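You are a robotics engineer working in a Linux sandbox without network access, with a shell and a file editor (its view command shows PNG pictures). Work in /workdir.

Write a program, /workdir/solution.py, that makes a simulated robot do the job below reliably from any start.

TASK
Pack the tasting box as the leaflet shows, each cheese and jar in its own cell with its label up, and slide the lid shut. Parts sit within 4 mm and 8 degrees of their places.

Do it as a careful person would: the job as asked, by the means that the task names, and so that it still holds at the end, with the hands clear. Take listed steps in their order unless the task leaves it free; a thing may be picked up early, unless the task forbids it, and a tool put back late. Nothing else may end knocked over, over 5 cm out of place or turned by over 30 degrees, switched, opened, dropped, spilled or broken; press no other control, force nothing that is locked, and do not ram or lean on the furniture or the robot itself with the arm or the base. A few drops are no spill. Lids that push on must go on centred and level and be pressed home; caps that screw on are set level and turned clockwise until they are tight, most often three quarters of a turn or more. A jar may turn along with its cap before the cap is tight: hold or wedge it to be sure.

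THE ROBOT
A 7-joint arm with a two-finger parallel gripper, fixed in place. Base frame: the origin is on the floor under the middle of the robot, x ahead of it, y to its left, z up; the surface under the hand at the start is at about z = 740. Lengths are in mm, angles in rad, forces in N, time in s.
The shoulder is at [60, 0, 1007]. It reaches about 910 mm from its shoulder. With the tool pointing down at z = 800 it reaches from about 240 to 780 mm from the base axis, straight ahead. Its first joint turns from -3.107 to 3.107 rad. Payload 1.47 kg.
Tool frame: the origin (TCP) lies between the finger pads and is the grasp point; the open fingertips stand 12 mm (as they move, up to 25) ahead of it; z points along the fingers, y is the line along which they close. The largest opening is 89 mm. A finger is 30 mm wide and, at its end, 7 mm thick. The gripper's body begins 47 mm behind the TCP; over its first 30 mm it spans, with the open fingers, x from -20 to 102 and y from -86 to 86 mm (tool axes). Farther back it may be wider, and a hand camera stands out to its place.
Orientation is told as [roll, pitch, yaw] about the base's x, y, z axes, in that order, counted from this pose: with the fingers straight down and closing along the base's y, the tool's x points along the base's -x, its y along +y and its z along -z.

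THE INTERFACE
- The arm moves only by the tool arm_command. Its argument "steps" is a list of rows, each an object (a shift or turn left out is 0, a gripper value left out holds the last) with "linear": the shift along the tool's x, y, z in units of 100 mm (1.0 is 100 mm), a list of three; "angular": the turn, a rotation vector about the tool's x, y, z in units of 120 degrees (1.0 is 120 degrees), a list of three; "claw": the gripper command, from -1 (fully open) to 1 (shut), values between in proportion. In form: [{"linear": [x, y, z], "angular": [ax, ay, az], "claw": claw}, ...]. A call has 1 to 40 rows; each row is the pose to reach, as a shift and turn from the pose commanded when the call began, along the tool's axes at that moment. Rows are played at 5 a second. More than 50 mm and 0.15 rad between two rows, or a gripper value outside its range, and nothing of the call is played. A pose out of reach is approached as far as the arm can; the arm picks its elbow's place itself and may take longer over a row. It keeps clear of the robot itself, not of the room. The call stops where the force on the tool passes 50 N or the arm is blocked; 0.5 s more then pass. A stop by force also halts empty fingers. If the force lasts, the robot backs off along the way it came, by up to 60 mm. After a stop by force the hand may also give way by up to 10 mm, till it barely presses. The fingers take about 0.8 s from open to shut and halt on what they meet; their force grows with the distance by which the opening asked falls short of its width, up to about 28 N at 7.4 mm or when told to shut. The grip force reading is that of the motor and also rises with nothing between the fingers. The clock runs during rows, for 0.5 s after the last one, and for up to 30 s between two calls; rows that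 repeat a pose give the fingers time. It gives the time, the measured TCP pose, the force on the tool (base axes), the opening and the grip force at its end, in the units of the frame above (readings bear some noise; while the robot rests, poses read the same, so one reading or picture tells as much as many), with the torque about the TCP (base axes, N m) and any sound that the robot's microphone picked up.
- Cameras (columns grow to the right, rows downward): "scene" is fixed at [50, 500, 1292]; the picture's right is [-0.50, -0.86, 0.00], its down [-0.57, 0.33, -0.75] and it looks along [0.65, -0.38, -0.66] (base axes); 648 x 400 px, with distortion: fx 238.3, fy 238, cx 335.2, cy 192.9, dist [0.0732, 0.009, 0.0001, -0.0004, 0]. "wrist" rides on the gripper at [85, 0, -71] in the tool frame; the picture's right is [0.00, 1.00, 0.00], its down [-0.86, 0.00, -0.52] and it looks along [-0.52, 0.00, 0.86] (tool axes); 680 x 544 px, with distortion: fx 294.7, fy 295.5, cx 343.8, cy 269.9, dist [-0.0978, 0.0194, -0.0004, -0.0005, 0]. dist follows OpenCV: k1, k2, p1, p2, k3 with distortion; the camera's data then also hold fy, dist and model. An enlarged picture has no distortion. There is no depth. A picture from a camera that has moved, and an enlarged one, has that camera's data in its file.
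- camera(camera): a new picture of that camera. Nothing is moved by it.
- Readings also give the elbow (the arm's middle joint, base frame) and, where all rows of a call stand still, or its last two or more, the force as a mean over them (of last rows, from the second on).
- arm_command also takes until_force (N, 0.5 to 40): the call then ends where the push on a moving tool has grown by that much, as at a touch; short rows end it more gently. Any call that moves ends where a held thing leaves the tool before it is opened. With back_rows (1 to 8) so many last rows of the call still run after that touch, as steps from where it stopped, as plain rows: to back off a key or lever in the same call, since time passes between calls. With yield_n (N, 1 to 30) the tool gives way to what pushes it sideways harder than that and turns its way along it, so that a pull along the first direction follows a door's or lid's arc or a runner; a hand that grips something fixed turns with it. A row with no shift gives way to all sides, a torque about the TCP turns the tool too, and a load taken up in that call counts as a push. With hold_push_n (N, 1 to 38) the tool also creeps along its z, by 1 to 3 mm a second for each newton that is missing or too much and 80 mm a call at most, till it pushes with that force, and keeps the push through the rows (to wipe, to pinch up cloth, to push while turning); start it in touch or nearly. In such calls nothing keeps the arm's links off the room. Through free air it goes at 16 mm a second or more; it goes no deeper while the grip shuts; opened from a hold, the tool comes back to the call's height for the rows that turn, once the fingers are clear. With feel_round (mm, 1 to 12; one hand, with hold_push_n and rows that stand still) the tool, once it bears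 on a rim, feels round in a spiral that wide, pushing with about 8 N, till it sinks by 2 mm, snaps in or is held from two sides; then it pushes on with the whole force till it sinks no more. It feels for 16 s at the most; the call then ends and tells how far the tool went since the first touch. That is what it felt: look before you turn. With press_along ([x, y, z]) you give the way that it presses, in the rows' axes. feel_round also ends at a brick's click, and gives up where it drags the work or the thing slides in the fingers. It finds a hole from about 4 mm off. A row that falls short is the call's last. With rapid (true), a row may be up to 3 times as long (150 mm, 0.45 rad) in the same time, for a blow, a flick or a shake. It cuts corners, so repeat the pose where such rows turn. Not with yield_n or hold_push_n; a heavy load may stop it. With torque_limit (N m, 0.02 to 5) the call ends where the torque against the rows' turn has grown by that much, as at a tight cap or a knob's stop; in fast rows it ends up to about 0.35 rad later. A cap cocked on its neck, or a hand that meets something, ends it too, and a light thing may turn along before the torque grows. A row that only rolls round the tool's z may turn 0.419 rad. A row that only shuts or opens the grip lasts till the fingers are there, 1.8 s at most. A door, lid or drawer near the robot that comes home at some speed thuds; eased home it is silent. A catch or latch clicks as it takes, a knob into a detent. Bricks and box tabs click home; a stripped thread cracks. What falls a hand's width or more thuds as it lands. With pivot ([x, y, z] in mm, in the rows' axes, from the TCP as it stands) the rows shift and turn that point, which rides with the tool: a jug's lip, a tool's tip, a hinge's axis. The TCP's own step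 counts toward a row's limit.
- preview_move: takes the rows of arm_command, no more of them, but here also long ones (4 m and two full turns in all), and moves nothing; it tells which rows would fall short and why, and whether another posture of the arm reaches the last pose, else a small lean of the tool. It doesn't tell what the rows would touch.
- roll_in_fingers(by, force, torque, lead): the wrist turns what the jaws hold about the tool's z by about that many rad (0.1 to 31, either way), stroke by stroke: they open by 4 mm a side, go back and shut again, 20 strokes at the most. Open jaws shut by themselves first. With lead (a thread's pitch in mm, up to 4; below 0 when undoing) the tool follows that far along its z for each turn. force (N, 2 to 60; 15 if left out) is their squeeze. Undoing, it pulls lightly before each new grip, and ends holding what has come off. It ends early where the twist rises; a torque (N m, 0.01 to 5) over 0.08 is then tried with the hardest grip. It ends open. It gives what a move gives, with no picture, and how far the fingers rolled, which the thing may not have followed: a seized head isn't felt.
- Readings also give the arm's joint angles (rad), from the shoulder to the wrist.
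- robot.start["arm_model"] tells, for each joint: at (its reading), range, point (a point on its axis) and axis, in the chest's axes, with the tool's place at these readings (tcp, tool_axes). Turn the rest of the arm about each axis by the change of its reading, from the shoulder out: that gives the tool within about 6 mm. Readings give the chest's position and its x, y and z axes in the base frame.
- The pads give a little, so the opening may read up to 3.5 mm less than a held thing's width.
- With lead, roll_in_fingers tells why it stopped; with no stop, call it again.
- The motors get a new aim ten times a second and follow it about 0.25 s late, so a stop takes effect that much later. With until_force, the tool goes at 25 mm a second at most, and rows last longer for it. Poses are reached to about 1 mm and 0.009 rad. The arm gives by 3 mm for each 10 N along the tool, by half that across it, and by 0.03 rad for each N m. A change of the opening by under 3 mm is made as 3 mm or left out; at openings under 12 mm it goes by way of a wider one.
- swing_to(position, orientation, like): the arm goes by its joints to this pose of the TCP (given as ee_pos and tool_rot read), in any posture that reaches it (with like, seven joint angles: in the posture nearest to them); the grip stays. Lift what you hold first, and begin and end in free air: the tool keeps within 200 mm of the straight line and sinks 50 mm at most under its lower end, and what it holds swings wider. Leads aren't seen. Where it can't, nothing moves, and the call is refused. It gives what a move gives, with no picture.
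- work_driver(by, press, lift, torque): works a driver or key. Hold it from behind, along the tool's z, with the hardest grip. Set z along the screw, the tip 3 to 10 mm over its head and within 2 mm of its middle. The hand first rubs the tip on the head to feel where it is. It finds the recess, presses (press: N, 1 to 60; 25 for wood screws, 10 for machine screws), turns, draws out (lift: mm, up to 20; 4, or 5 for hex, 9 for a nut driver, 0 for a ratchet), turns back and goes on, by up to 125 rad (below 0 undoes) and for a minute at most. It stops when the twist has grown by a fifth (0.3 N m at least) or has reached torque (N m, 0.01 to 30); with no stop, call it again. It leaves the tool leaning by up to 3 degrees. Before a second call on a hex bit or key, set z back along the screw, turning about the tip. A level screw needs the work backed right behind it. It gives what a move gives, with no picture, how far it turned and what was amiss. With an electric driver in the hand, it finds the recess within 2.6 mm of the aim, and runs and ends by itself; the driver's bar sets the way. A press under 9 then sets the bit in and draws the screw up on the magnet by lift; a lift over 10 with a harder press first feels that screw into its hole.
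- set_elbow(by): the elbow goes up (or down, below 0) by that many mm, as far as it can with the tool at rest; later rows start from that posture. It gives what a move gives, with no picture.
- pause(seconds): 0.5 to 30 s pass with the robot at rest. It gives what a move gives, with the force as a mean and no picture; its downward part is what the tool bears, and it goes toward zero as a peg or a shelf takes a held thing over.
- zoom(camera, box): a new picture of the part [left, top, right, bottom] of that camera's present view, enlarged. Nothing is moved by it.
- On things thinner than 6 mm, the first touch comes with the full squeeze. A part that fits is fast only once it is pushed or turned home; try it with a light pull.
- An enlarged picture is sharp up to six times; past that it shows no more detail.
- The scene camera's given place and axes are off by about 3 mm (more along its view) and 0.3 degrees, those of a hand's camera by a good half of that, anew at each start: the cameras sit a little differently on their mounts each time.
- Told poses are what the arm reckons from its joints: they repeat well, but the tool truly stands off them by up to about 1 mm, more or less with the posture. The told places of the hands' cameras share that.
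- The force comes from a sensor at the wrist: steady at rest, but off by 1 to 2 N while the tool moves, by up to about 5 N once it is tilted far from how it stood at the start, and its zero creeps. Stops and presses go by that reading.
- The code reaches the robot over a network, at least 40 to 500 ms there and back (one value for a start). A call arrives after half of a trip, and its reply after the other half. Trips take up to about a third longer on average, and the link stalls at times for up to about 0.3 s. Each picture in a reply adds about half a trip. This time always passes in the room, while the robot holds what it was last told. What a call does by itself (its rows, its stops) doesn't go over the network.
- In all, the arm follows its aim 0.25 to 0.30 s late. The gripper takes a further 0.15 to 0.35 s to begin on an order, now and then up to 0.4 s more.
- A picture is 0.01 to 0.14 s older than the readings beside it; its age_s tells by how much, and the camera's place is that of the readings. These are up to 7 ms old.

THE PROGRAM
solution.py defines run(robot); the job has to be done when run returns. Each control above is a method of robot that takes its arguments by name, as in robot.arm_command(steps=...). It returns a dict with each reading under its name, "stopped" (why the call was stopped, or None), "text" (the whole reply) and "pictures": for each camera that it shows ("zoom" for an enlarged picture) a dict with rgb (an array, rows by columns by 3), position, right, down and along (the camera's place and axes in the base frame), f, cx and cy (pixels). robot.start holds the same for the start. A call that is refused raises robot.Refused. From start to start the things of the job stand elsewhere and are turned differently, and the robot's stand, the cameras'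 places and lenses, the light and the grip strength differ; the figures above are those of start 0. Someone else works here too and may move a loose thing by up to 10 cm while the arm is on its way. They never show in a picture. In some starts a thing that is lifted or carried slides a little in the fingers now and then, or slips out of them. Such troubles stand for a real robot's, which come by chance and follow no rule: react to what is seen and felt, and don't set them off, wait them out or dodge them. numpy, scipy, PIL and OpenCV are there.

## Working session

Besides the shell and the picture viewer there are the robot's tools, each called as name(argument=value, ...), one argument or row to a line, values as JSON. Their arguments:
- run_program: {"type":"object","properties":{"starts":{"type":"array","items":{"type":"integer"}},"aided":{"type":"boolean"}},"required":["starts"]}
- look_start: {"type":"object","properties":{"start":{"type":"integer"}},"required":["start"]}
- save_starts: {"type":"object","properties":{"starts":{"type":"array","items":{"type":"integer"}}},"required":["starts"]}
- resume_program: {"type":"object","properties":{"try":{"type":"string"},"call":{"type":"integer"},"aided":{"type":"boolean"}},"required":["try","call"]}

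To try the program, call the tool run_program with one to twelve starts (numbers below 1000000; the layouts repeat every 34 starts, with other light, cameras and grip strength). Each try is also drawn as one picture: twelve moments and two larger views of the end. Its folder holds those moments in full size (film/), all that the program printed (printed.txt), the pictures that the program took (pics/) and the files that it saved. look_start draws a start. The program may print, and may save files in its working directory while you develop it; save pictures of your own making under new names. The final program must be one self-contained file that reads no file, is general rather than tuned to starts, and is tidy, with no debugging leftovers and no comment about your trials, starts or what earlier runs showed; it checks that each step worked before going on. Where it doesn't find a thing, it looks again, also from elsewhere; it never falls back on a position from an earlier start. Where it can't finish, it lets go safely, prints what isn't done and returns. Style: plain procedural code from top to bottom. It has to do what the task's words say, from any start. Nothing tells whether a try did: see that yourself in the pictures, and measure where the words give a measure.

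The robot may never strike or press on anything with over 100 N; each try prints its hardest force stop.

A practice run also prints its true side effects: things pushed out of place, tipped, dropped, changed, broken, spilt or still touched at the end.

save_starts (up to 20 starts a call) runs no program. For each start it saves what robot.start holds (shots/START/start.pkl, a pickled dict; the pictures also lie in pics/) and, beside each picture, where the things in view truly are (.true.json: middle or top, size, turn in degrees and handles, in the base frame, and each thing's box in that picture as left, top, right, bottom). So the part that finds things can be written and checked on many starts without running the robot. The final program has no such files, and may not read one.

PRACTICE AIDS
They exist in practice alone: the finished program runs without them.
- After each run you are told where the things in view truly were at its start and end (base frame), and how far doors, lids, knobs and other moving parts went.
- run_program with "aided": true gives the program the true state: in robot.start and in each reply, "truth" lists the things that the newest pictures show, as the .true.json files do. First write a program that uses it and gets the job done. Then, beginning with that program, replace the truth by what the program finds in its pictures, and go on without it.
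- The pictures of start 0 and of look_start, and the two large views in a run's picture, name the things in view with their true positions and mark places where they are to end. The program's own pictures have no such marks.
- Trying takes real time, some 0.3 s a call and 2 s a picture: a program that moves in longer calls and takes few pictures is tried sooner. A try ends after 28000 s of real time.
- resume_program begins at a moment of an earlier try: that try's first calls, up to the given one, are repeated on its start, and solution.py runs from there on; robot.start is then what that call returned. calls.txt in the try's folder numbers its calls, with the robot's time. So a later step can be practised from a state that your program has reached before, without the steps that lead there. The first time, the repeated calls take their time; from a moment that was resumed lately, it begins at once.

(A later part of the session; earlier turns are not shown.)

```bash
cd /workdir && cat dev/parts/c_see.py
```

```text
# ---------------------------------------------------------------- pictures

def told_camera(data):
    pose = shift(*data["position"])
    axes = np.column_stack([data["right"], data["down"], data["along"]])
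    pose[:3, :3] = Rotation.from_matrix(axes).as_matrix()
    return pose


def prepare(data, width):
    """A wrist picture without distortion, with its colour classes and the hand masked out."""
    rgb, centre = data["rgb"], np.array([data["cx"], data["cy"]])
    seen = np.ones(rgb.shape[:2], np.uint8)
    if "dist" in data:
        lens = np.array([[data["f"], 0, centre[0]], [0, data["fy"], centre[1]], [0, 0, 1]])
        centre = centre + 40
        ideal = np.array([[data["f"], 0, centre[0]], [0, data["f"], centre[1]], [0, 0, 1]])
        maps = cv2.initUndistortRectifyMap(lens, np.asarray(data["dist"], float), None, ideal,
                                           (rgb.shape[1] + 80, rgb.shape[0] + 80), cv2.CV_32FC1)
        rgb = cv2.remap(rgb, *maps, cv2.INTER_CUBIC, borderMode=cv2.BORDER_REPLICATE)
        seen = cv2.remap(seen, *maps, cv2.INTER_NEAREST)
    pic = {"rgb": cv2.GaussianBlur(rgb.astype(np.float32), (0, 0), 0.7), "f": data["f"], "centre": centre,
           "told": told_camera(data), "seen": seen}
    pic["tool"] = pic["told"] @ inv(rig["mount"])
    for slab in finger_slabs(width):
        blot(pic, apply(pic["tool"], corners(grown(slab, 2))))
    pic["class"] = colour_classes(pic)
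    return pic


def eye(pic):
    return pic["told"] @ rig["mount error"]


def project(pic, points, camera=None):
    local = apply(inv(eye(pic) if camera is None else camera), points)
    return local[..., :2] / np.maximum(local[..., 2:], 5.0) * pic["f"] + pic["centre"]


def blot(pic, points):
    """Mask out what a convex body with these corners covers."""
    outline = cv2.convexHull(project(pic, points).clip(-20000, 20000).astype(np.int32))
    cv2.fillConvexPoly(pic["seen"], outline, 0)


def without(pics, names):
    """Copies of the pictures in which these things are masked out."""
    copies = [dict(pic, seen=pic["seen"].copy()) for pic in pics]
    for pic, name in itertools.product(copies, names):
        if name in world:
            pose = pic["tool"] @ rig["in hand"] if name == rig["held"] else world[name]
            blot(pic, apply(pose, corners(grown(SHAPES[name]["hull"], 3))))
    return copies


def sample(image, pixels):
    pixels = np.asarray(pixels, np.float32)
    return cv2.remap(image, pixels[..., 0], pixels[..., 1], cv2.INTER_LINEAR)


def colour_classes(pic):
    """Soft masks by hue, saturation and lightness, with the blue table as the reference."""
    log = np.log(pic["rgb"].clip(0) + 12)
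    tone = np.dstack([log[..., 0] - log[..., 1], log[..., 2] - log[..., 1], log.mean(2)])
    blueness = tone[..., 1] - tone[..., 0]
    table = (blueness > 0.12) & (blueness < 0.6) & (np.abs(tone[..., :2].sum(2)) < 0.12)
    table &= (tone[..., 2] > 4.5) & (pic["seen"] > 0)
    if table.mean() > 0.04:
        rig["table tones"] = rig.get("table tones", []) + [np.median(tone[table], axis=0)]
    reference = np.median(rig.get("table tones", [(-0.13, 0.11, 5.0)]), axis=0)
    if table.mean() > 0.04:
        reference[2] = rig["table tones"][-1][2]
    u, v, light = np.moveaxis((tone - reference - (0.12, -0.12, 0)).astype(np.float32), 2, 0)
    hue, strength = np.degrees(np.arctan2(v, u)), np.hypot(u, v)

    def band(low, high, soft):
        return ramp(hue, low - soft, low + soft) * ramp(hue, high + soft, high - soft)

    neutral = ramp(strength, 0.17, 0.11) * ramp(v - u, 0.19, 0.11)
    bare = ramp(v - u, 0.10, 0.18) * ramp(np.abs(u + v), 0.16, 0.08) * ramp(strength, 0.42, 0.32)
    return {
        "table": bare,
        "solid": 1 - bare,
        "wood": band(-92, -54, 3) * ramp(strength, 0.08, 0.2) * ramp(strength, 0.75, 0.62),
        "brown": band(-54, -25, 3) * ramp(strength, 0.08, 0.24),
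        "red": band(-25, 15, 5) * ramp(strength, 0.25, 0.5),
        "yellow": band(-100, -66, 3) * ramp(strength, 0.36, 0.56),
        "green": band(-165, -108, 8) * ramp(strength, 0.12, 0.32),
        "purple": band(25, 85, 10) * ramp(strength, 0.08, 0.2),
        "black": neutral * ramp(light, -0.12, -0.35),
        "white": neutral * ramp(light, 0.15, 0.35),
        "paper": neutral * ramp(light, -0.1, 0.1),
        "light": 1.8 * light,
        "pale": 1.5 * log[..., 2],
    }


# ---------------------------------------------------------------- fitting a shape to its edges

def outline_samples(shape, origin):
    """Points and tangents on the outline of a round thing seen from origin, and on its label if that shows."""
    skin = shape["skin"]
    ahead = unit(skin.mean(0) - origin)
    across = unit(np.cross(ahead, (0.61, 0.53, 0.59)))
    local = (skin - origin) @ np.column_stack([across, np.cross(ahead, across), ahead])
    ring = skin[cv2.convexHull((1000 * local[:, :2] / local[:, 2:]).astype(np.float32), returnPoints=False).ravel()]
    points, tangents = along_edges(chain(*ring, ring[0]), 3.0)
    normals = unit(np.cross(tangents, points - origin))
    tangents *= np.sign(np.sum(normals * (points - skin.mean(0)), axis=1))[:, None]
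    sides = np.tile([0, -1], (len(points), 1))
    if "label" in shape and origin[2] > shape["hull"][5] + 0.15 * np.linalg.norm(origin):
        label = shape["label"]
        return (np.vstack([points, label]), np.vstack([tangents, unit(np.cross(label, (0, 0, 1)))]),
                np.vstack([sides, np.tile([1, -1], (len(label), 1))]))
    return points, tangents, sides


def along_edges(edges, spacing):
    points, tangents = [], []
    for a, b in np.array(edges, float):
        count = max(1, int(np.linalg.norm(b - a) / spacing))
        points += [a + (b - a) * (k + 0.5) / count for k in range(count)]
        tangents += [unit(b - a)] * count
    return np.array(points), np.array(tangents)


def edge_samples(shape, origin):
    """Visible edge points, their tangents and the slab seen on either side (-1: background)."""
    if "skin" in shape:
        return outline_samples(shape, origin)
    if "points" not in shape:
        shape["points"], shape["tangents"] = along_edges(shape["edges"], 4.0)
    points, tangents = shape["points"], shape["tangents"]
    visible = ray_hits(origin, unit(points - origin), shape["slabs"]).min(1) > np.linalg.norm(points - origin, axis=1) - 1
    points, tangents = points[visible], tangents[visible]
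    normals = unit(np.cross(tangents, points - origin))
    sides = []
    for side in -0.4, 0.4:
        hits = ray_hits(origin, unit(points + side * normals - origin), shape["slabs"])
        sides.append(np.where(np.isfinite(hits.min(1)), hits.argmin(1), -1))
    return points, tangents, np.column_stack(sides)


def behind_box(pic, points):
    origin, points = apply(inv(world["box"]), eye(pic)[:3, 3]), apply(inv(world["box"]), points)
    walls = [grown(slab, 1.5) for slab in SHAPES["box"]["slabs"]]
    return ray_hits(origin, unit(points - origin), walls).min(1) < np.linalg.norm(points - origin, axis=1)


def match_edges(pic, shape, pose, reach, creases):
    """Look across each expected edge, up to reach mm away, for the change of colour that it should show."""
    origin = apply(inv(pose), eye(pic)[:3, 3])
    points, tangents, sides = edge_samples(shape, origin)
    names = np.array(shape["colours"] + [""])[sides]
    crease = names[:, 0] == names[:, 1]
    pixels = project(pic, apply(pose, points))
    along = unit(project(pic, apply(pose, points + tangents)) - pixels)
    out = project(pic, apply(pose, points + unit(np.cross(tangents, points - origin)))) - pixels
    normals = along[:, ::-1] * (1, -1)
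    scale = np.sum(out * normals, axis=1)
    normals, scale = normals * np.sign(scale)[:, None], np.maximum(np.abs(scale), 1e-3)
    keep = (sample(pic["seen"], pixels[None])[0] > 0) & (~crease | (creases and shape.get("creases", True)))
    if "skin" in shape and "box" in world:
        keep &= ~behind_box(pic, apply(pose, points))
    if keep.sum() < 3:
        return None
    points, names, crease, pixels, normals, scale = (a[keep] for a in (points, names, crease, pixels, normals, scale))
    half = int(np.ceil(max(reach * np.median(scale), 2))) + 3
    lines = pixels[:, None] + np.arange(-half, half + 1)[None, :, None] * normals[:, None]
    rgb = sample(pic["rgb"], lines)
    slope = np.linalg.norm(rgb[:, 4:-2] - rgb[:, 2:-4], axis=2) / (rgb[:, 3:-3].mean(2) + 30)
    step = np.zeros(lines.shape[:2], np.float32)
    for colour in set(shape["colours"]):
        step += sample(pic["class"][colour], lines) * ((names[:, 0] == colour) * 1.0 - (names[:, 1] == colour))[:, None]
    change = np.clip(step[:, :-6] + step[:, 1:-5] - step[:, 5:-1] - step[:, 6:], 0, 2) / 2
    change[crease] = 1.0
    score = np.minimum(slope, 0.3 + 0.3 * slope) * ramp(change, 0.15, 0.7)
    score *= cv2.erode(sample(pic["seen"], lines), np.ones((1, 7)))[:, 3:-3]
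    offsets = np.arange(-half + 3, half - 2)
    best = np.argmax(score * (1 - 0.5 * (offsets / (half - 2)) ** 2), axis=1).clip(1, len(offsets) - 2)
    rows = np.arange(len(points))
    left, peak, right = (slope[rows, best + k] for k in (-1, 0, 1))
    offset = offsets[best] + np.clip(0.5 * (right - left) / np.maximum(2 * peak - left - right, 1e-6), -1, 1)
    found = score[rows, best] > 0.05
    telling = names[:, 0] == "pale" if "label" in shape else np.ones(len(points), bool)
    return {"pic": pic, "points": points[found], "pixels": (pixels + offset[:, None] * normals)[found],
            "normals": normals[found], "scale": scale[found], "telling": telling[found], "expected": telling.sum()}


def edge_errors(match, pose, camera=None):
    missed = project(match["pic"], apply(pose, match["points"]), camera) - match["pixels"]
    return np.sum(missed * match["normals"], axis=1) / match["scale"]


ON_TABLE = np.array([30, 30, 0.02, 1e-4, 1e-4, 0.3])  # how freely a fit may shift and turn a thing
LOOSE = np.array([30, 30, 10, 0.1, 0.1, 0.3])
STANDING = np.array([30, 30, 0.02, 1e-4, 1e-4, 1e-4])


def fit(pics, name, start, freedom, reaches=(8, 4, 2, 1.2)):
    """The pose at which the thing's edges match the pictures, and the share of them that do."""
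    shape, step, matches = SHAPES[name]["fallen"] if fallen(name, start) else SHAPES[name], np.zeros(6), []
    for reach in reaches:
        matches = [match_edges(pic, shape, nudged(start, step), reach, reach < 3) for pic in pics]
        matches = [match for match in matches if match]
        if sum(len(match["points"]) for match in matches) < 8:
            return start, 0.0

        def errors(trial):
            misses = np.concatenate([edge_errors(match, nudged(start, trial)) for match in matches]) / (0.25 * reach)
            return np.concatenate([np.sign(misses) * np.sqrt(np.log1p(misses ** 2)), trial / freedom])

        step = least_squares(errors, step, x_scale=np.minimum(freedom, [1, 1, 1, 0.01, 0.01, 0.01]), max_nfev=12).x
    pose = nudged(start, step)
    good = sum(np.sum((np.abs(edge_errors(m, pose)) < 0.5 + 0.7 / m["scale"]) & m["telling"]) for m in matches)
    return pose, good / max(sum(match["expected"] for match in matches), 20)


def along_stripe(pic, pose):
    """A cheese's pose, turned as little as will put its axes in step with the stripe on its label."""
    points = np.vstack([circle(radius, 40) for radius in (7.5, 9, 10.5)])
    light = sample(pic["class"]["pale"], project(pic, apply(pose, points))[None])[0]
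    angle = np.angle(np.sum(light * np.exp(2j * np.arctan2(points[:, 1], points[:, 0])))) / 2
    return pose @ turn(z=wrap(8 * angle) / 8)


def top_mark(pics, name, pose):
    """How plainly a jar's cap or a cheese's label shows at the top end of this pose; little if that end is hidden."""
    colour, radius, height = GOODS[name]
    marks = []
    for pic in pics:
        def mean(image, points):
            return sample(image, project(pic, apply(pose, points))[None]).mean()

        origin, band = apply(inv(pose), eye(pic)[:3, 3]), circle(radius, height - 5)
        facing = origin[2] > height + 0.2 * np.linalg.norm(origin)
        band = band[np.sum(unit(band * (1, 1, 0)) * unit(origin - band), axis=1) > 0.3]
        if mean(pic["seen"], circle(radius, height)) < 0.7:
            continue
        if "jar" in name and (facing or len(band)):
            marks.append(mean(pic["class"]["paper" if colour == "white" else colour], circle(17, height) if facing else band))
        elif facing:
            marks.append(mean(pic["class"]["pale"], circle(8.5, height)) - mean(pic["class"]["pale"], circle(17, height)))
    return np.mean(marks) if marks else 0.25


def fit_fallen(pics, name, starts):
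    """Fit a cheese or jar that lies or stands on its head, and tell its ends apart."""
    fits = [fit(pics, name, start, ON_TABLE if tilt_of(start) < 2.4 else STANDING, (14, 8, 4, 2)) for start in starts]
    pose, quality = max(fits, key=lambda result: result[1])
    flipped = pose @ shift(z=GOODS[name][2]) @ turn(y=np.pi)
    return max(pose, flipped, key=lambda way: top_mark(pics, name, way)), quality


def fallen_poses(name, x, y):
    """A cheese or jar on its head, and on its side in several directions."""
    half = GOODS[name][2] / 2
    lying = [flat_pose(x, y, TABLE + 23, yaw) @ turn(y=np.pi / 2) for yaw in np.arange(6) * np.pi / 6]
    return [pose @ shift(z=-half) for pose in (shift(x, y, TABLE + half) @ turn(y=np.pi), *lying)]


# ---------------------------------------------------------------- finding things on the table

CELL = 3.0  # mm per cell of a map


def map_grid(middle, half):
    steps = np.arange(-half, half + 1, CELL)
    return np.dstack(np.meshgrid(middle[0] + steps, middle[1] + steps))


def class_maps(pics, grid, colour, height):
    """For each picture, a colour class laid out on the plane at this height, NaN where not seen."""
    points = np.dstack([grid, np.full(grid.shape[:2], TABLE + height)])
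    maps = []
    for pic in pics:
        pixels = project(pic, points)
        maps.append(np.where(sample(pic["seen"], pixels) > 0, sample(pic["class"][colour], pixels), np.nan))
    return np.array(maps, np.float32)


def mean_map(pics, grid, colour, height, unseen=0.0):
    maps = class_maps(pics, grid, colour, height)
    count = np.isfinite(maps).sum(0)
    return np.where(count > 0, np.nansum(maps, axis=0) / np.maximum(count, 1), unseen).astype(np.float32)


def mean_over(image, region, size, yaw=0.0):
    """At each cell, the mean of a map over region(x, y), which is turned by yaw."""
    steps = np.arange(-int(size / CELL), int(size / CELL) + 1) * CELL
    x, y = np.meshgrid(steps, steps)
    kernel = region(x * np.cos(yaw) + y * np.sin(yaw), y * np.cos(yaw) - x * np.sin(yaw)).astype(np.float32)
    return cv2.filter2D(image, -1, kernel / kernel.sum(), borderType=cv2.BORDER_CONSTANT)


def ring(inner, outer):
    return lambda x, y: (np.hypot(x, y) >= inner) & (np.hypot(x, y) <= outer)


def patch(x0, x1, y0, y1):
    return lambda x, y: (x >= x0) & (x <= x1) & (y >= y0) & (y <= y1)


def frame(length, width, inner, outer):
    def region(x, y):
        outside = np.maximum(np.abs(x) - length / 2, np.abs(y) - width / 2)
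        return (outside >= inner) & (outside <= outer)
    return region


def peaks(grid, score_at, yaws, count, spread):
    """The best few (score, x, y, yaw), at least spread apart."""
    scores = np.array([score_at(yaw) for yaw in yaws])
    best, which, found = scores.max(0), scores.argmax(0), []
    for _ in range(count):
        cell = np.unravel_index(best.argmax(), best.shape)
        found.append((best[cell], *grid[cell], yaws[which[cell]]))
        best[np.linalg.norm(grid - grid[cell], axis=2) < spread] = -9
    return found


def on_table(pics, grid, inner, outer):
    return ramp(mean_over(mean_map(pics, grid, "table", 0), ring(inner, outer), outer), 0.05, 0.25)


def box_guesses(pics, grid):
    wood = np.minimum(mean_map(pics, grid, "wood", 0, 0.5), mean_map(pics, grid, "wood", RIM, 0.5))
    backed = on_table(pics, grid, 125, 170)

    def score(yaw):
        return backed * (mean_over(wood, frame(200, 140, -12, 0), 140, yaw)
                         - mean_over(wood, frame(200, 140, 0, 12), 140, yaw))

    return [flat_pose(x, y, TABLE, yaw + flip) for s, x, y, yaw in peaks(grid, score, np.arange(0, np.pi, 0.07), 2, 40)
            for flip in (0, np.pi) if s > 0.25]


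def lid_guesses(pics, grid):
    wood, brown = mean_map(pics, grid, "wood", 16, 0.4), mean_map(pics, grid, "brown", 28, 0.2)
    backed = on_table(pics, grid, 120, 160)

    def score(yaw):
        return backed * (mean_over(wood, patch(-95, 78, -65, 65), 135, yaw)
                         - mean_over(wood, frame(191, 130, 2, 14), 135, yaw)
                         + 0.5 * mean_over(brown, patch(78, 97, -59, 59), 135, yaw))

    return [flat_pose(x, y, TABLE + lift, yaw) for s, x, y, yaw in peaks(grid, score, np.arange(0, 2 * np.pi, 0.09), 2, 40)
            for lift in (2, 13) if s > 0.5]


def divider_guesses(pics, grid):
    brown = mean_map(pics, grid, "brown", 28)
    timber = brown + mean_map(pics, grid, "wood", 28)
    backed = on_table(pics, grid, 70, 120)

    def score(yaw):
        return backed * (mean_over(brown, patch(-4, 4, -60, 60), 80, yaw)
                         - mean_over(timber, frame(10, 122, 10, 18), 80, yaw))

    return [flat_pose(x, y, TABLE + 6, yaw) for s, x, y, yaw in peaks(grid, score, np.arange(0, np.pi, 0.06), 3, 45)
            if s > 0.15]


def leaflet_guesses(pics, grid):
    paper, table = mean_map(pics, grid, "paper", 3, 0.2), mean_map(pics, grid, "table", 3, 0.3)

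    def score(yaw):
        return (mean_over(paper, patch(-210, 210, 0, 14), 240, yaw) * mean_over(table, patch(-210, 210, -18, 0), 240, yaw)
                - 0.25 * mean_over(paper, lambda x, y: patch(212, 235, -10, 14)(np.abs(x), y), 240, yaw))

    return [flat_pose(x, y, TABLE, yaw) @ SHEET for s, x, y, yaw in peaks(grid, score, np.arange(0, 2 * np.pi, 0.05), 4, 60)
            if s > 0.15]


def goods_guesses(pics, grid, name):
    colour, radius, height = GOODS[name]
    own = mean_map(pics, grid, colour, height - 3)
    score = mean_over(own, ring(14, radius - 1), 60) - 0.7 * mean_over(own, ring(radius + 12, radius + 26), 60)
    score *= on_table(pics, grid, 35, 70)
    return [shift(x, y, TABLE) for s, x, y, _ in peaks(grid, lambda yaw: score, [0], 3, 40) if s > 0.25]


def find_fallen(pics, name, middle, half):
    """Search for a cheese or jar that may have tumbled."""
    grid = map_grid(middle, half)
    solid, colour = mean_map(pics, grid, "solid", 23), GOODS[name][0]
    own = mean_map(pics, grid, "paper" if colour == "white" else colour, 23)
    score = mean_over(solid, ring(0, 22), 60) - 0.6 * mean_over(solid, ring(36, 50), 60)
    score *= on_table(pics, grid, 35, 70) * (0.6 + 0.4 * ramp(mean_over(own, ring(0, 30), 60), 0.02, 0.15))
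    fits = [fit_fallen(pics, name, fallen_poses(name, x, y)) for s, x, y, _ in peaks(grid, lambda yaw: score, [0], 3, 30) if s > 0.3]
    fits = [(pose, quality) for pose, quality in fits if "jar" in name
            or mean_map(pics, map_grid(middle_of(name, pose), 12), colour, 23).mean() > 0.3]
    return max(fits, key=lambda result: result[1], default=(None, 0.0))


def find(pics, name, middle, half):
    """Search a square of the table for a thing; gives its pose and how well it fits, or None."""
    grid = map_grid(middle, half)
    if name in GOODS:
        guesses, freedom = goods_guesses(pics, grid, name), STANDING
    elif name in DIVIDERS:
        guesses, freedom = divider_guesses(pics, grid), ON_TABLE
    else:
        guess, freedom = {"box": (box_guesses, ON_TABLE), "lid": (lid_guesses, LOOSE),
                          "leaflet": (leaflet_guesses, ON_TABLE)}[name]
        guesses = guess(pics, grid)
    fits = [fit(pics, name, guess, freedom, (14, 8, 4, 2)) for guess in guesses]
    if name in GOODS and name in world and max([0] + [quality for pose, quality in fits]) < 0.7:
        fits += [(pose, quality) for pose, quality in [find_fallen(pics, name, middle, half)] if quality > 0.45]
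    return max(fits, key=lambda result: result[1], default=(None, 0.0))
```

```bash
cd /workdir && cat dev/parts/d_look.py dev/parts/e_take.py
```

```text
# ---------------------------------------------------------------- looking

def photo():
    return prepare(call("camera", camera="wrist")["pictures"]["wrist"], opening())


def photo_of(name):
    """A wrist picture, enlarged to take in a thing and a margin round it."""
    lens = rig["lens"]
    local = apply(inv(tool() @ rig["mount"]) @ world[name], corners(grown(SHAPES[name]["hull"], 12)))
    ideal = (local[:, :2] / np.maximum(local[:, 2:], 10)).clip(-1.4, 1.4)
    bent = ideal * (1 + lens["dist"][0] * np.sum(ideal ** 2, axis=1, keepdims=True))
    pixels, size = bent * lens["f"] + (lens["cx"], lens["cy"]), np.array(lens["rgb"].shape[1::-1])
    half = max(np.max(np.ptp(pixels, axis=0) / size) * 0.5 + 0.02, 0.1) * size
    if half[0] > 0.42 * size[0]:
        return photo()
    middle = np.clip((pixels.min(0) + pixels.max(0)) / 2, half, size - half)
    box = [int(round(v)) for v in (*(middle - half), *(middle + half))]
    return prepare(call("zoom", camera="wrist", box=box)["pictures"]["zoom"], opening())


def survey_view(bearing, radius):
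    travel(from_polar([radius, bearing, 1200, 0, 0, -0.49]))
    return without([photo()], [rig["held"]])[0]


def table_at(pics, bearing):
    """Whether the pictures show table within reach at this bearing."""
    grid = np.array([[from_polar([r, bearing + b, 0, 0, 0, 0])[:2, 3] for r in range(350, 800, 15)]
                     for b in np.linspace(-0.1, 0.1, 9)])
    return mean_map(pics, grid, "table", 0, 0.3).mean() > 0.25


def survey(attempt=0):
    """Pictures from high above, over all of the table that the arm can reach; each attempt looks from elsewhere."""
    first, radius = polar(tool())[1] + 0.27 * attempt, 370 + 40 * attempt
    pics = [survey_view(first, radius)]
    for way in 1, -1:
        bearing = first + 0.55 * way
        while abs(bearing) < 2.6 and table_at(pics, bearing + 0.05 * way):
            pics.append(survey_view(bearing, radius))
            bearing += 0.55 * way
    return pics


def table_middle(pics):
    grid = map_grid(SHOULDER, 900)[::8, ::8]
    table = grid[mean_map(pics, grid, "table", 0) > 0.5]
    if len(table) == 0:
        raise RuntimeError("no table is in sight")
    return table.mean(0)


def look_round(needed):
    """Find anew whatever lies about on the table, until the needed things are among it. Gives the pictures."""
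    for attempt in range(3):
        pics, found = survey(attempt), []
        for name in "box", "leaflet", "lid", *PLAN:
            if name in rig["packed"] or name == rig["held"]:
                continue
            pose, quality = find(without(pics, found), name, table_middle(pics), 750)
            if name == "box" and name in world:
                pose, quality = max((pose, quality - 0.1), fit(without(pics, rig["packed"]), name, world[name], ON_TABLE),
                                    key=lambda result: result[1])
            note(f"found {name} {quality:.2f}", pose) if quality < 0.45 else 0
            if quality > 0.27:
                found.append(name)
                put(name, pose)
        missing = [name for name in needed if name not in found]
        if not missing:
            return pics
    raise RuntimeError("not to be seen: " + ", ".join(missing))


def put(name, pose):
    """Note where a thing is; what has been packed goes along with the box."""
    if name == "box":
        for part in rig["packed"]:
            world[part] = pose @ inv(world["box"]) @ world[part]
    world[name] = pose


def freedom_of(name):
    if name in GOODS and abs(tilt_of(world[name]) - np.pi / 2) > 0.8:
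        return STANDING
    return LOOSE if name == "lid" and tilt_of(world[name]) > 0.001 else ON_TABLE


def spot(name, pics):
    """Measure a thing in these pictures; gives whether they show it about where it was."""
    if fallen(name, world[name]):
        pose, quality = fit_fallen(pics, name, [world[name]])
    else:
        hidden = [*rig["packed"], rig["held"]] if name == "box" else []
        pose, quality = fit(without(pics, hidden), name, world[name], freedom_of(name))
        if "cheese" in name:
            pose = along_stripe(pics[-1], pose)
    note(f"spot {name} q {quality:.2f} moved {apart(pose, world[name]):.1f}", pose) if quality < 0.6 or apart(pose, world[name]) > 2.5 else 0
    if quality > 0.45:
        put(name, pose)
    return quality > 0.45


def find_again(name):
    """Look for a thing that isn't where it was: nearby first, then all over the table."""
    travel(above(tool(), max(TABLE + 290 - tool()[2, 3], 0)))
    beside = [other for other in world if other != name and other not in rig["packed"]]
    pose, quality = find(without([photo()], beside), name, world[name][:2, 3], 300)
    note(f"find again {name} q {quality:.2f}", pose)
    if quality > 0.5:
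        put(name, pose)
    else:
        look_round([name])


def views_of_box(height):
    """Upright poses above the box that the arm can take, the last joint's turn rising."""
    radius, bearing = polar(world["box"] @ DOWN)[:2]
    poses = [from_polar([np.clip(radius, 280, 620), bearing, TABLE + height, twist, 0, 0])
             for twist in np.linspace(-2.4, 2.4, 13)]
    return [pose for pose in poses if clearance(apply(pose, hand_points(FULL_OPEN))) > 25] or views_of_box(height + 40)


def view_box():
    """Measure the box from above, finding it again if need be. Gives the picture."""
    for _ in range(5):
        travel(min(views_of_box(215), key=lambda pose: angle_between(pose, tool())))
        before, pic = world["box"], photo_of("box")
        if not spot("box", [pic]):
            find_again("box")
        elif apart(before, world["box"]) < 8:
            return pic
    raise RuntimeError("the box can't be measured")


def check_open_end(pic):
    """Turn the box's frame round if the picture shows its low end at the other side."""
    ways = [fit([pic], "box", world["box"] @ turn(z=flip), LOOSE, (4, 2, 1.2))[1] for flip in (0, np.pi)]
    note(f"ends {ways[0]:.2f} {ways[1]:.2f}") if ways[0] < ways[1] + 0.08 else 0
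    if ways[1] > ways[0]:
        world["box"] = world["box"] @ turn(z=np.pi)


def sight_box_all_round():
    """The box's corners as the camera sees them from four sides; None if the box moved meanwhile."""
    check_open_end(view_box())
    poses, sightings = views_of_box(250), []
    for k in np.unique(np.linspace(0, len(poses) - 1, 4).round().astype(int)):
        travel(poses[k])
        before, pic = world["box"], photo_of("box")
        if not spot("box", [pic]) or apart(before, world["box"]) > 7:
            return None
        free, _ = fit([pic], "box", world["box"], LOOSE, (4, 2, 1.2))
        sightings.append((pic["told"], apply(inv(eye(pic)) @ free, corners(SHAPES["box"]["hull"]))))
    return sightings


def calibrate():
    """Learn how the wrist camera really sits on its mount."""
    sightings = sight_box_all_round() or sight_box_all_round() or sight_box_all_round()
    if not sightings:
        raise RuntimeError("the box can't be measured from all sides")

    def errors(x):
        mount, box = nudged(np.eye(4), x[:6]), nudged(world["box"], x[6:])
        target = apply(box, corners(SHAPES["box"]["hull"]))
        misses = [(apply(told @ mount, seen) - target).ravel() for told, seen in sightings]
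        return np.concatenate([*misses, x / [1.5, 1.5, 1.5, 0.002, 0.002, 0.002, 9, 9, 0.2, 0.002, 0.002, 0.1]])

    world["box"][2, 3] = TABLE
    result = least_squares(errors, np.zeros(12), x_scale=[1, 1, 1, 0.01, 0.01, 0.01] * 2)
    note(f"calibrated {result.x[:3].round(1).tolist()} rms {np.std(result.fun[:-12]):.2f} n {len(sightings)}")
    rig["mount error"] = nudged(np.eye(4), result.x[:6])
    world["box"] = nudged(world["box"], result.x[6:] * (1, 1, 0, 0, 0, 1))


def room_map(pics):
    """A grid over the table and each cell's distance from all that is neither bare table nor the box."""
    grid = map_grid(world["box"][:2, 3], 660)
    points = np.dstack([grid, np.full(grid.shape[:2], TABLE + 10)])
    maps, from_box = class_maps(without(pics, ["box"]), grid, "table", 0), gap_to("box", points)
    bare = np.nan_to_num(maps).max(0) > 0.3
    bare |= ~np.isfinite(maps).any(0) & (from_box < 80)
    bare = cv2.morphologyEx(cv2.medianBlur(bare.astype(np.uint8), 3), cv2.MORPH_OPEN, np.ones((7, 7), np.uint8))
    for name in world:
        if name not in ("box", rig["held"], *rig["packed"]):
            bare[gap_to(name, points) < 2] = 0
    bare[from_box < 8] = 1
    return grid, cv2.distanceTransform(np.pad(bare, 1), cv2.DIST_L2, 5)[1:-1, 1:-1] * CELL


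def room_at(room, points):
    grid, distances = room
    cells = ((points[..., :2] - grid[0, 0]) / CELL).round().astype(int).clip(0, len(grid) - 1)
    return distances[cells[..., 1], cells[..., 0]]


# ---------------------------------------------------------------- taking hold and letting go

def grip_width(name):
    if name in GOODS:
        return FLATS if "cheese" in name else 43.6
    return {"box": 8.0, "lid": 16.0}.get(name, 4.0)


def hold_at(name, tips, lean=0.0):
    """A grasp with the fingertips at this pose in the thing's frame; a lean above 0 lifts the camera."""
    return lean, tips @ turn(y=lean) @ DOWN @ shift(z=-finger_tip(grip_width(name)))


def round_yaws(name):
    """The directions from which a cheese or jar can be gripped."""
    top = world[name][:3, 2]
    if abs(top[2]) < 0.7:
        return np.arctan2(top[1], top[0]) + np.array([0, np.pi])
    if "cheese" in name and top[2] > 0:
        return yaw_of(world[name]) + np.arange(8) * np.pi / 4 + np.pi / 8
    return yaw_of(world["box"]) + np.arange(24) * np.pi / 12


def round_grasps(name, leans, yaws):
    """Grasps of a cheese or jar round its middle."""
    seats = [inv(world[name]) @ flat_pose(*middle_of(name, world[name]), yaw) for yaw in yaws]
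    return [hold_at(name, seat @ shift(-4 * np.sin(lean), 0, -4 * np.cos(lean)), lean) for lean in leans for seat in seats]


def grasps(name):
    """Ways to hold a thing: tool poses in its own frame, each with its lean about the closing line."""
    leans = np.arange(0, 0.9, 0.1)
    if name in GOODS:
        return round_grasps(name, leans, round_yaws(name))
    if name == "lid":
        seats, level, rise = [shift(HANDLE_X) @ turn(z=yaw) for yaw in (np.pi / 2, -np.pi / 2)], 6.5, 16
    elif name == "box":
        walls = [shift(x, y) for x in (0, -60, 60) for y in (66, -66)] + [flat_pose(-96, 0, 0, np.pi / 2)]
        seats, level, rise = [wall @ turn(z=yaw) for wall in walls for yaw in (0, np.pi)], 50.5, 16
    else:
        seats, level, rise = [turn(z=yaw) @ shift(x) for yaw in (np.pi / 2, -np.pi / 2) for x in (22, -22)], 16.0, 10
    return [hold_at(name, seat @ shift(z=level + rise * np.sin(lean)), lean) for lean in leans for seat in seats]


def in_box(name):
    return name != "box" and gap_to("box", middle_of(name, world[name])) < 0


def approach_opening(name):
    return grip_width(name) + (6 if in_box(name) else 16)


def best_grasp(name, holds, suits=lambda hold: True):
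    """The most upright of these grasps that is within reach and has room for the fingers; None if none has."""
    points = hand_points(approach_opening(name))
    best = (-np.inf, None)
    for lean, hold in holds:
        pose = world[name] @ hold
        if 3 * 12 - 100 * lean < best[0] or min(reach_margin(pose), reach_margin(raised(pose, 60))) < 0:
            continue
        room = min(clearance(apply(raised(pose, lift), points), [name], True) for lift in (0, 12, 25, 50, 110))
        score = 3 * min(room, 12) - 100 * lean - 60 * (not suits(hold)) - 2 * abs(polar(pose)[3])
        if room > -1.5 and score > best[0]:
            best = (score, hold)
    return best[1]


def reach_down(name, hold):
    """Look at a thing and come down round it with open fingers; gives whether it is between them."""
    planned, pics, wide = world[name], [], approach_opening(name)
    if opening() < 80:
        grip(FULL_OPEN)
    for height in {"box": (140,), "lid": (170, 70)}.get(name, (100,)):
        travel(above(world[name] @ hold, height))
        pics.append(photo_of(name))
        if not spot(name, pics):
            find_again(name)
            return False
        if apart(planned, world[name]) > 15 or angle_between(planned, world[name]) > 0.2:
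            return False
    planned, goal = world[name], world[name] @ hold
    near = raised(goal, 46 if in_box(name) else 28)
    line(near, 20, 3, width=wide)
    settle(near)
    if not line(goal, 5, until_force=5):
        pose, quality = fit(without([photo()], rig["packed"] if name == "box" else []), name, planned, freedom_of(name), (6, 3, 1.5))
        note(f"between {name} q {quality:.2f}", inv(planned) @ pose) if quality < 0.6 or apart(pose, planned) > 1.5 else 0
        if quality > 0.35 and apart(pose, planned) < 5:
            return True
    note(f"missed {name}")
    route([raised(tool(), 30), above(tool(), 80)], 15)
    return False


def take(name, plan):
    """Grip a thing with the grasp that plan() gives, again if it has moved; gives False if there is no grasp."""
    width = grip_width(name)
    for _ in range(10):
        hold = plan()
        if hold is None:
            return False
        note(f"take {name} {polar(world[name] @ hold).round(2).tolist()}")
        if not reach_down(name, hold):
            continue
        grip(width - 6.5 if name in GOODS else 0)
        if -2 < opening() - width < (4.5 if name in GOODS else 1.5):
            if name in GOODS and opening() < width + 1.2:
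                grip(opening() - 2.2)  # firm enough; a harder squeeze would flip it if it slipped
            off = inv(world[name] @ hold) @ tool()  # the pads square the thing up, except along their faces
            hold = hold @ shift(off[0, 3], 0, off[2, 3]) @ turn(y=rotvec(off)[1])
            rig.update({"held": name, "in hand": inv(hold), "aim": tool()})
            return True
        note("bad grip")
        grip(approach_opening(name))
        route([raised(tool(), 30), above(tool(), 80)], 15)
    raise RuntimeError(f"the {name} can't be gripped")


def lift(by):
    """Raise what has been gripped; gives whether it is still held."""
    route([raised(rig["aim"], 4), raised(rig["aim"], 10), raised(rig["aim"], 30), above(rig["aim"], by)], 14, 0)
    return still_held()


def still_held():
    """Whether the fingers still hold their thing; if not, it is taken to lie below them."""
    name = rig["held"]
    if name and (opening() < 1.8 or rig["now"]["finger_force"] < 1.5):
        note(f"LOST {name}", tool() @ rig["in hand"])
        world[name], rig["held"] = flat_pose(*held_pose()[:2, 3], TABLE, yaw_of(held_pose())), None
    return rig["held"] is not None


def sits_in_hand(pic):
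    """Whether a held cheese or jar still sits in the fingers as it was gripped."""
    start = pic["tool"] @ rig["in hand"]
    pose, quality = fit([pic], rig["held"], start, STANDING, (8, 4, 2, 1))
    note(f"in hand {rig['held']} q {quality:.2f} shift {(inv(pic['tool']) @ pose - rig['in hand'])[:3, 3].round(1)}") if quality < 0.6 or apart(pose, start) > 1.2 else 0
    return quality > 0.5 and apart(pose, start) < 2.5


def tool_for(pose):
    """The tool pose that puts the held thing at this pose."""
    return pose @ inv(rig["in hand"])


def held_pose():
    return tool() @ rig["in hand"]


def let_go(rests_at, rise=70):
    """Open the fingers a little and draw the hand up and away."""
    name, rig["held"] = rig["held"], None
    put(name, rests_at)
    grip(grip_width(name) + (10 if name not in GOODS else 5 if in_box(name) else 14))
    clear = raised(rig["aim"], 15) @ shift(z=-18)
    route([raised(rig["aim"], 4), clear, above(clear, rise - 33)], 14, 2)


def table_places(name, attitude, pics):
    """Poses of the held thing in this attitude on bare spots of the table, the nearest and handiest first."""
    room, shape = room_map(pics), SHAPES[name]
    points = apply(attitude, shape["fallen"]["skin"] if name in GOODS else corners(shape["hull"]))
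    attitude = shift(*-points.mean(0)[:2], -points[:, 2].min()) @ attitude
    spots = np.dstack([room[0], np.full(room[0].shape[:2], TABLE)])[::6, ::6].reshape(-1, 3)
    radius = np.hypot(*(spots[:, :2] - SHOULDER[:2]).T)
    free = np.minimum(room_at(room, spots), gap_to("box", spots)) - np.hypot(*shape["hull"][1:4:2])
    cost = np.linalg.norm(spots - held_pose()[:3, 3], axis=1) - 4 * np.minimum(free, 40)
    for k in np.argsort(cost):
        if free[k] > 15 and 320 < radius[k] < 650:
            places = [flat_pose(*spots[k], yaw) @ attitude for yaw in np.arange(24) * np.pi / 12]
            outward = unit(spots[k, :2] - SHOULDER[:2])
            yield from sorted(places, key=lambda pose: -pose[:2, 2] @ outward if abs(pose[2, 2]) < 0.7
                              else abs(polar(tool_for(pose))[3]))[:9]


def set_on_table(pics, attitude=np.eye(4)):
    """Put the held thing down where the hand can take it again; what hasn't come upright yet needs room for that."""
    name, points = rig["held"], hand_points(opening() + 14)
    for place in itertools.islice(table_places(name, attitude, pics), 4000):
        goal = tool_for(place)
        poses = [goal, raised(goal, 60)]
        if fallen(name, place):
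            top = place[:2, 2] if abs(place[2, 2]) < 0.7 else place[:2, 3] - SHOULDER[:2]
            poses.append(hold_at(name, flat_pose(*middle_of(name, place), np.arctan2(-top[1], -top[0])), RIGHTING_LEAN)[1])
        if all(reach_margin(pose) > 10 for pose in poses) and all(clearance(apply(pose, points), [name]) > 12 for pose in poses):
            travel(raised(goal, 56))
            if still_held():
                line(raised(goal, 16), 12, 0)
                line(raised(goal, -3), 3, until_force=3)
            if still_held():
                note("set down", held_pose())
                let_go(place)
            return
    raise RuntimeError(f"there is no room to set down the {name}")
```

```bash
cd /workdir && cat dev/parts/f_box.py dev/parts/g_pack.py dev/parts/h_lid.py dev/parts/z_run.py
```

```text
# ---------------------------------------------------------------- making room round the box

def stances(name):
    """The two ways for the upright hand to stand over a part's place, seen from the place.

    At a corner cell the fingers close across its diagonal and stand off towards the middle of the box.
    """
    if "cheese" not in name:
        return [turn(z=yaw) for yaw in (np.pi / 2, -np.pi / 2)]
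    inward = np.arctan2(*-np.sign(PLAN[name][::-1]))
    return [turn(z=inward) @ shift(OFF_CENTRE) @ turn(z=flip) for flip in (0, np.pi)]


def spare(poses):
    """How much room the hand has to spare at these poses, against its reach and the leaflet."""
    reach = min(reach_margin(pose) for pose in poses)
    if reach < 0:
        return reach
    points = hand_points(60)
    return min(reach, min(gap_to("leaflet", apply(pose, points)).min() for pose in poses) - 6)


def cell_spare(box, name, stance):
    return spare([box @ shift(*PLAN[name], z) @ stance @ DOWN for z in (60, 140)])


def best_stance(name):
    return max(stances(name), key=lambda stance: min(cell_spare(world["box"], name, stance), 20)
               - abs(polar(world["box"] @ stance @ DOWN)[3]))


def runway_spare(box, yaw):
    """The same for the way of the lid's handle, from outside to shut."""
    poses = [box @ upright(x, y, z, yaw) for x, y, z in ((290, 12, 80), (290, 12, 115), (190, 0, 80), (85, 0, 80), (60, 0, 150))]
    lid = apply(box, surface_points((-125, 300, -80, 85, 50, 90), 30))
    return min(spare(poses), gap_to("leaflet", lid).min() + 10)


def box_suits(box, for_lid, margin):
    if for_lid:
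        return any(runway_spare(box, yaw) > margin for yaw in (np.pi / 2, -np.pi / 2))
    return all(any(cell_spare(box, name, stance) > margin for stance in stances(name)) for name in reversed(PLAN))


def plan_drag(room, for_lid, margin):
    """The least move over bare table that brings the box to a suitable place: a grasp and the box's poses on the way."""
    start, rim = world["box"], surface_points((-100, 100, -70, 70, 0, 0), 9)
    rim = rim[(np.abs(rim[:, 0]) == 100) | (np.abs(rim[:, 1]) == 70)]
    holds = [hold for lean, hold in grasps("box") if lean == 0 and spare([start @ hold, raised(start @ hold, 40)]) > 0]
    moves = itertools.product(range(-320, 321, 20), range(-320, 321, 20), np.radians(range(-180, 181, 10)))
    for x, y, yaw in sorted(moves, key=lambda move: np.hypot(*move[:2]) + 110 * abs(move[2])):
        goal = nudged(start, (x, y, 0, 0, 0, yaw))
        if room_at(room, apply(goal, rim)).min() < 12 or not box_suits(goal, for_lid, margin):
            continue
        for corner in (0.5, 0.5), (1, 0), (0, 1):
            shares = np.vstack([np.linspace((0, 0), corner, 30), np.linspace(corner, (1, 1), 30)])
            way = [nudged(start, (a * x, a * y, 0, 0, 0, b * yaw)) for a, b in shares]
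            if all(room_at(room, apply(pose, rim)).min() > 4 for pose in way):
                for hold in holds:
                    if spare([pose @ hold for pose in way[::-3]]) > 0:
                        return hold, way[::-3][::-1]
    return None


def make_room(for_lid):
    """Draw the box along the table by a wall, if the arm can't reach its cells or slide its lid where it stands."""
    for _ in range(4):
        if box_suits(world["box"], for_lid, 4):
            return
        pics = look_round(["box"]) + [view_box()]
        room, start = room_map(pics), world["box"]
        plan = plan_drag(room, for_lid, 25) or plan_drag(room, for_lid, 8)
        if plan is None:
            break
        hold, way = plan
        note("drag", inv(start) @ way[-1])
        take("box", lambda: hold)
        if apart(start, world["box"]) < 8:
            route([raised(tool_for(pose), 0.7) for pose in way], 8, 2)
        let_go(flat_pose(*held_pose()[:2, 3], TABLE, yaw_of(held_pose())))
        view_box()
    if not box_suits(world["box"], for_lid, 0):
        raise RuntimeError("the box can't be brought to where there is room to work")


# ---------------------------------------------------------------- packing

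def place_of(name):
    return world["box"] @ shift(*PLAN[name], FLOOR)


def seat_yaw(name):
    """The held part's yaw in the box that leaves the hand the most room."""
    if name in DIVIDERS:
        points = hand_points(14)
        seats = {yaw: tool_for(place_of(name) @ turn(z=yaw)) for yaw in (0, np.pi)}
        return max(seats, key=lambda yaw: min(spare([seats[yaw], raised(seats[yaw], 75)]), 20)
                   + 3 * min(gap_to("box", apply(seats[yaw], points), True).min(), 2) - abs(polar(seats[yaw])[3]))
    stance = best_stance(name)
    if "cheese" in name:
        stance = min(stances(name), key=lambda stance: abs(inv(stance @ DOWN)[0, 3] - rig["in hand"][0, 3]))
    return yaw_of(stance) - split_lean(inv(rig["in hand"]))[1]


def box_stands(pic):
    """Measure the box; gives whether it is still where it was."""
    before = world["box"]
    return spot("box", [pic]) and apart(before, world["box"]) < 5 and angle_between(before, world["box"]) < 0.05


def hover(name):
    """Bring the held part over its place; gives its yaw in the box, or None if it has to be fetched anew."""
    for _ in range(5):
        yaw = seat_yaw(name)
        goal = tool_for(raised(place_of(name), 78) @ turn(z=yaw))
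        if spare([goal, raised(goal, -78)]) < -8:
            break
        travel(goal)
        if not still_held():
            return None
        pic = photo()
        if name in GOODS and not sits_in_hand(pic):
            break
        if box_stands(pic):
            return yaw
        view_box()
    set_on_table(look_round(["box"]))
    return None


def height_in_box():
    return held_pose()[2, 3] - TABLE - FLOOR


def lower_divider(name, yaw, attempt):
    """Askew between the walls, then straight and down into its slot; gives whether it got far enough to let go.

    As it straightens it centres the loose box on itself, so only the slot's place along the box has to be aimed at.
    """
    seat = place_of(name) @ turn(z=yaw)
    settle(tool_for(seat @ flat_pose(0, 0, 70, 0.42)))
    if line(tool_for(seat @ flat_pose(0, 0, 44, 0.42)), 5, 0, until_force=4):
        return False
    line(tool_for(raised(seat, 42)), 4)
    if not spot("box", [photo()]):
        return False
    aside = (0, 1.3, -1.3)[attempt % 3]
    seat = place_of(name) @ shift(aside, (inv(place_of(name)) @ held_pose())[1, 3]) @ turn(z=yaw)
    settle(tool_for(raised(seat, 41)))
    line(tool_for(raised(seat, -1.5)), 3, until_force=8)
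    note("divider down", inv(place_of(name)) @ held_pose())
    return still_held() and height_in_box() < 27


def lower_goods(name, yaw):
    """Down to the floor of its cell, or till the fingertips reach the dividers; gives whether it may be let go.

    A cheese then slides the last bit down between the opening pads.
    """
    seat = place_of(name) @ turn(z=yaw)
    tips = apply(tool_for(seat), (0, 0, finger_tip(opening())))[2] - TABLE
    height = max(WEB_TOP + 0.8 - tips, -0.3)
    settle(tool_for(raised(seat, 68)))
    line(tool_for(raised(seat, height)), 5, until_force=4)
    note("goods down", inv(place_of(name)) @ held_pose())
    return still_held() and height_in_box() < height + 12


def press_divider(name, yaw):
    """Press a divider home with the fingertips; gives whether it ends level with the long one."""
    top = world["box"] @ upright(*PLAN[name], WEB_TOP + finger_tip(0), yaw)
    line(raised(top, 45), 15, 3, width=0)
    line(raised(top, -3), 4, until_force=12)
    note("pressed", inv(top) @ tool())
    level = tool()[2, 3] < top[2, 3] + 1.5
    line(raised(top, 75), 15, 2, width=40)
    return level


def deliver(name):
    """Put the held part in its place; gives whether it was let go there."""
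    for attempt in range(6):
        yaw = hover(name)
        if yaw is None:
            return False
        if lower_divider(name, yaw, attempt) if name in DIVIDERS else lower_goods(name, yaw):
            proud, hand_yaw = height_in_box() > 1.5, split_lean(inv(world["box"]) @ tool())[1]
            let_go(place_of(name) @ turn(z=yaw), 60 if name in GOODS else 85)
            if name in DIVIDERS and proud:
                press_divider(name, hand_yaw)
            return True
        if not still_held():
            return False
        line(raised(rig["aim"], max(78 - height_in_box(), 0)), 8)
    raise RuntimeError(f"the {name} doesn't go into its place")


def misplaced_by(name, pic):
    """How far a part sits from its place, as a share of what is allowed; None if it doesn't show there."""
    start = place_of(name) @ turn(z=yaw_of(inv(world["box"]) @ world[name]))
    pose, quality = fit([pic], name, start, freedom_of(name))
    off = inv(place_of(name)) @ pose
    note(f"sits {name} q {quality:.2f}", off)
    if quality < 0.45:
        return None
    world[name] = pose
    askew = abs(wrap(2 * yaw_of(off))) / 2 if name in DIVIDERS else 0
    return max(np.hypot(*off[:2, 3]) / 4, askew / np.radians(8))


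def packing_grasp(name):
    """The grasp with which a part goes into the box; goods are held upright by their tops."""
    if name in DIVIDERS:
        return best_grasp(name, grasps(name))
    along = -inv(best_stance(name))[0, 3]
    level = 33.5 if "jar" in name else WEB_TOP - FLOOR + 0.8 if in_box(name) else 21.0
    seats = [turn(z=yaw - yaw_of(world[name])) @ shift(along, 0, level) for yaw in round_yaws(name)]
    return None if fallen(name, world[name]) else best_grasp(name, [hold_at(name, seat) for seat in seats])


def righting_grasp(name):
    """A grasp of a fallen cheese or jar from which a turn of the wrist brings its top end up."""
    yaws = [yaw for yaw in round_yaws(name) if world[name][:2, 2] @ (np.cos(yaw), np.sin(yaw)) < 0.5]
    return best_grasp(name, round_grasps(name, [RIGHTING_LEAN], yaws)) if fallen(name, world[name]) else None


def fetch(name):
    """Lift a part for packing; gives False if it first had to be turned over or moved to a better spot."""
    if take(name, lambda: packing_grasp(name)):
        return lift(76 if in_box(name) else 58)
    pics = look_round([name])
    righting = take(name, lambda: righting_grasp(name))
    if not righting and packing_grasp(name) is not None:
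        return False
    if not righting and not take(name, lambda: best_grasp(name, grasps(name))):
        raise RuntimeError(f"there is no way to grip the {name}")
    attitude = tool() @ turn(y=RIGHTING_TURN * righting) @ rig["in hand"]
    if lift(76 if in_box(name) else 58):
        set_on_table(pics, attitude)
    if righting:
        find_again(name)
    return False


def pack(name):
    """Put one part in its place and see that it sits there."""
    for _ in range(14):
        if not in_box(name):
            make_room(False)
        if not (fetch(name) and deliver(name)):
            continue
        pic = photo()
        if not spot("box", [pic]):
            pic = view_box()
        error = misplaced_by(name, pic)
        if error is None:
            error = misplaced_by(name, view_box())
        if error is None:
            find_again(name)
        elif error < 0.7:
            rig["packed"].append(name)
            return
    raise RuntimeError(f"the {name} doesn't stay in its place")


def check_packing():
    """Look over all the goods; gives those that are out of place."""
    pic = view_box()
    return [name for name in GOODS if (misplaced_by(name, pic) or 9) > 1]


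# ---------------------------------------------------------------- the lid

def runway_hold():
    """The upright grasp of the lid with which the hand has the most room to slide it in."""
    holds = [hold for lean, hold in grasps("lid") if lean == 0]
    return max(holds, key=lambda hold: runway_spare(world["box"], split_lean(hold)[1]))


def rim_pose(hold):
    """Where the lid can lie askew on the box's rim, set down with this grasp and taken up for sliding."""
    for yaw in 0.2, -0.2, 0.7, -0.7, 1.2, -1.2:
        pose = world["box"] @ flat_pose(-25, 0, RIM, yaw)
        hands = [raised(pose @ grasp, up) for grasp in (hold, runway_hold()) for up in (0, 40)]
        if spare(hands) > 0 and gap_to("leaflet", apply(pose, surface_points(SHAPES["lid"]["hull"], 20))).min() > 8:
            return pose
    return None


def lay_on_rim():
    """Lay the held lid on the box, where it lies level and can be gripped true."""
    for _ in range(5):
        pose = rim_pose(inv(rig["in hand"]))
        if pose is None:
            break
        before = world["box"]
        travel(tool_for(raised(pose, 30)))
        if not still_held():
            return
        if spot("box", [photo()]) and apart(before, world["box"]) < 8:
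            pose = world["box"] @ inv(before) @ pose
            line(tool_for(raised(pose, 10)), 8, 0)
            line(tool_for(raised(pose, -3)), 2, until_force=3)
            note("laid", inv(pose) @ held_pose())
            if still_held():
                let_go(pose)
            return
        find_again("box")
    set_on_table(look_round(["box"]))


def on_rim():
    lid = inv(world["box"]) @ world["lid"]
    return np.hypot(*lid[:2, 3]) < 70 and abs(lid[2, 3] - RIM) < 4 and tilt_of(lid) < 0.04


def nose_at(x, y, z, yaw=0.0, pitch=0.0):
    """The tool pose that puts the middle of the lid's front edge here in the box."""
    return tool_for(world["box"] @ flat_pose(x, y, z, yaw) @ turn(-0.7 * pitch, pitch) @ shift(95.5))


def feel():
    """The push against the lid's nose, and the moment with which the nose is held down."""
    reply = call("pause", seconds=1.0)
    return np.array([np.dot(reply["wrist_force"], world["box"][:3, 0]), -np.dot(reply["wrist_torque"], world["box"][:3, 1])])


def start_lid():
    """Lead the lid's nose into the grooves, one corner ahead of the other; gives whether it is in."""
    dip, askew = -0.006, 0.087
    route([raised(rig["aim"], 9), nose_at(99.5, -7, RIM + 9, askew, dip)], 16, 2)
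    settle(rig["aim"])
    note("nose", inv(world["box"]) @ held_pose() @ shift(-95.5))
    free = feel()
    route([nose_at(99.5, -7, SILL + 3, askew, dip)], 4, 0)
    route([nose_at(99.5, -7, SILL - 1.8, askew, dip), nose_at(99.5, 0, SILL - 1.8, askew, dip)], 2, 0)
    route([nose_at(96, 0, SILL - 1.8, askew, dip), nose_at(88, 0, SILL - 1.5, 0, dip)], 1.2, 0)
    line(nose_at(76, 0, SILL - 0.5, 0, dip), 3)
    pushed = (feel() - free)[0]
    line(nose_at(76, 0, SILL + 4.5), 2)
    held_down = (feel() - free)[1]
    note(f"entry push {pushed:.2f} held down {held_down:.3f}")
    return still_held() and pushed < 1.0 and held_down > 0.08


def slide_home():
    line(nose_at(70, 0, SILL + 0.5), 3, 0)
    line(nose_at(-84, 0, SILL + 0.5), 8, 0)
    line(nose_at(LID_HOME - 95.5 - 2, 0, SILL + 0.5), 1.5, 2)
    let_go(world["box"] @ shift(LID_HOME, 0, SILL))


def lid_gap():
    """How far the lid stands open; None if it doesn't show in the grooves."""
    pic = view_box()
    pose, quality = fit([pic], "handle", world["box"] @ shift(LID_HOME, 0, SILL), ON_TABLE)
    lid = inv(world["box"]) @ pose
    note(f"lid q {quality:.2f}", lid)
    if quality < 0.3 or abs(lid[1, 3]) > 2.5:
        return None
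    world["lid"] = pose
    return lid[0, 3] - LID_HOME


def shut_lid():
    for _ in range(7):
        if not on_rim():
            make_room(True)
            if not take("lid", lambda: best_grasp("lid", grasps("lid"), lambda hold: rim_pose(hold) is not None)):
                raise RuntimeError("there is no way to grip the lid")
            if lift(70):
                lay_on_rim()
            continue
        pic = photo_of("lid")
        if not spot("box", without([pic], ["lid"])):
            note("box not seen under lid")
        take("lid", runway_hold)
        if not on_rim():
            lay_on_rim()
        elif start_lid():
            slide_home()
            gap = lid_gap()
            if gap is not None and gap < 2:
                return
            raise RuntimeError("lid not shut")
        elif rig["held"]:
            route([nose_at(76, 0, SILL + 0.5), nose_at(118, 0, SILL + 0.5), nose_at(118, 0, RIM + 30)], 6)
            lay_on_rim()
    raise RuntimeError("the lid doesn't go into its grooves")


# ---------------------------------------------------------------- the job

def begin(robot):
    rig.clear()
    world.clear()
    rig.update(robot=robot, now=robot.start, lens=robot.start["pictures"]["wrist"], held=None, packed=[])
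    rig.update({"aim": tool(), "mount": inv(tool()) @ told_camera(rig["lens"]), "mount error": np.eye(4)})
    line(raised(tool(), max(TABLE + 410 - tool()[2, 3], 0)), 40, 0)


def run(robot):
    begin(robot)
    try:
        look_round(["box", "leaflet", "lid", *PLAN])
        calibrate()
        for name in PLAN:
            pack(name)
        amiss = check_packing()
        shut_lid()
        print("done", amiss)
    except (RuntimeError, robot.Refused) as trouble:
        print("FAILED", trouble)
        note("state")
        photo()
```

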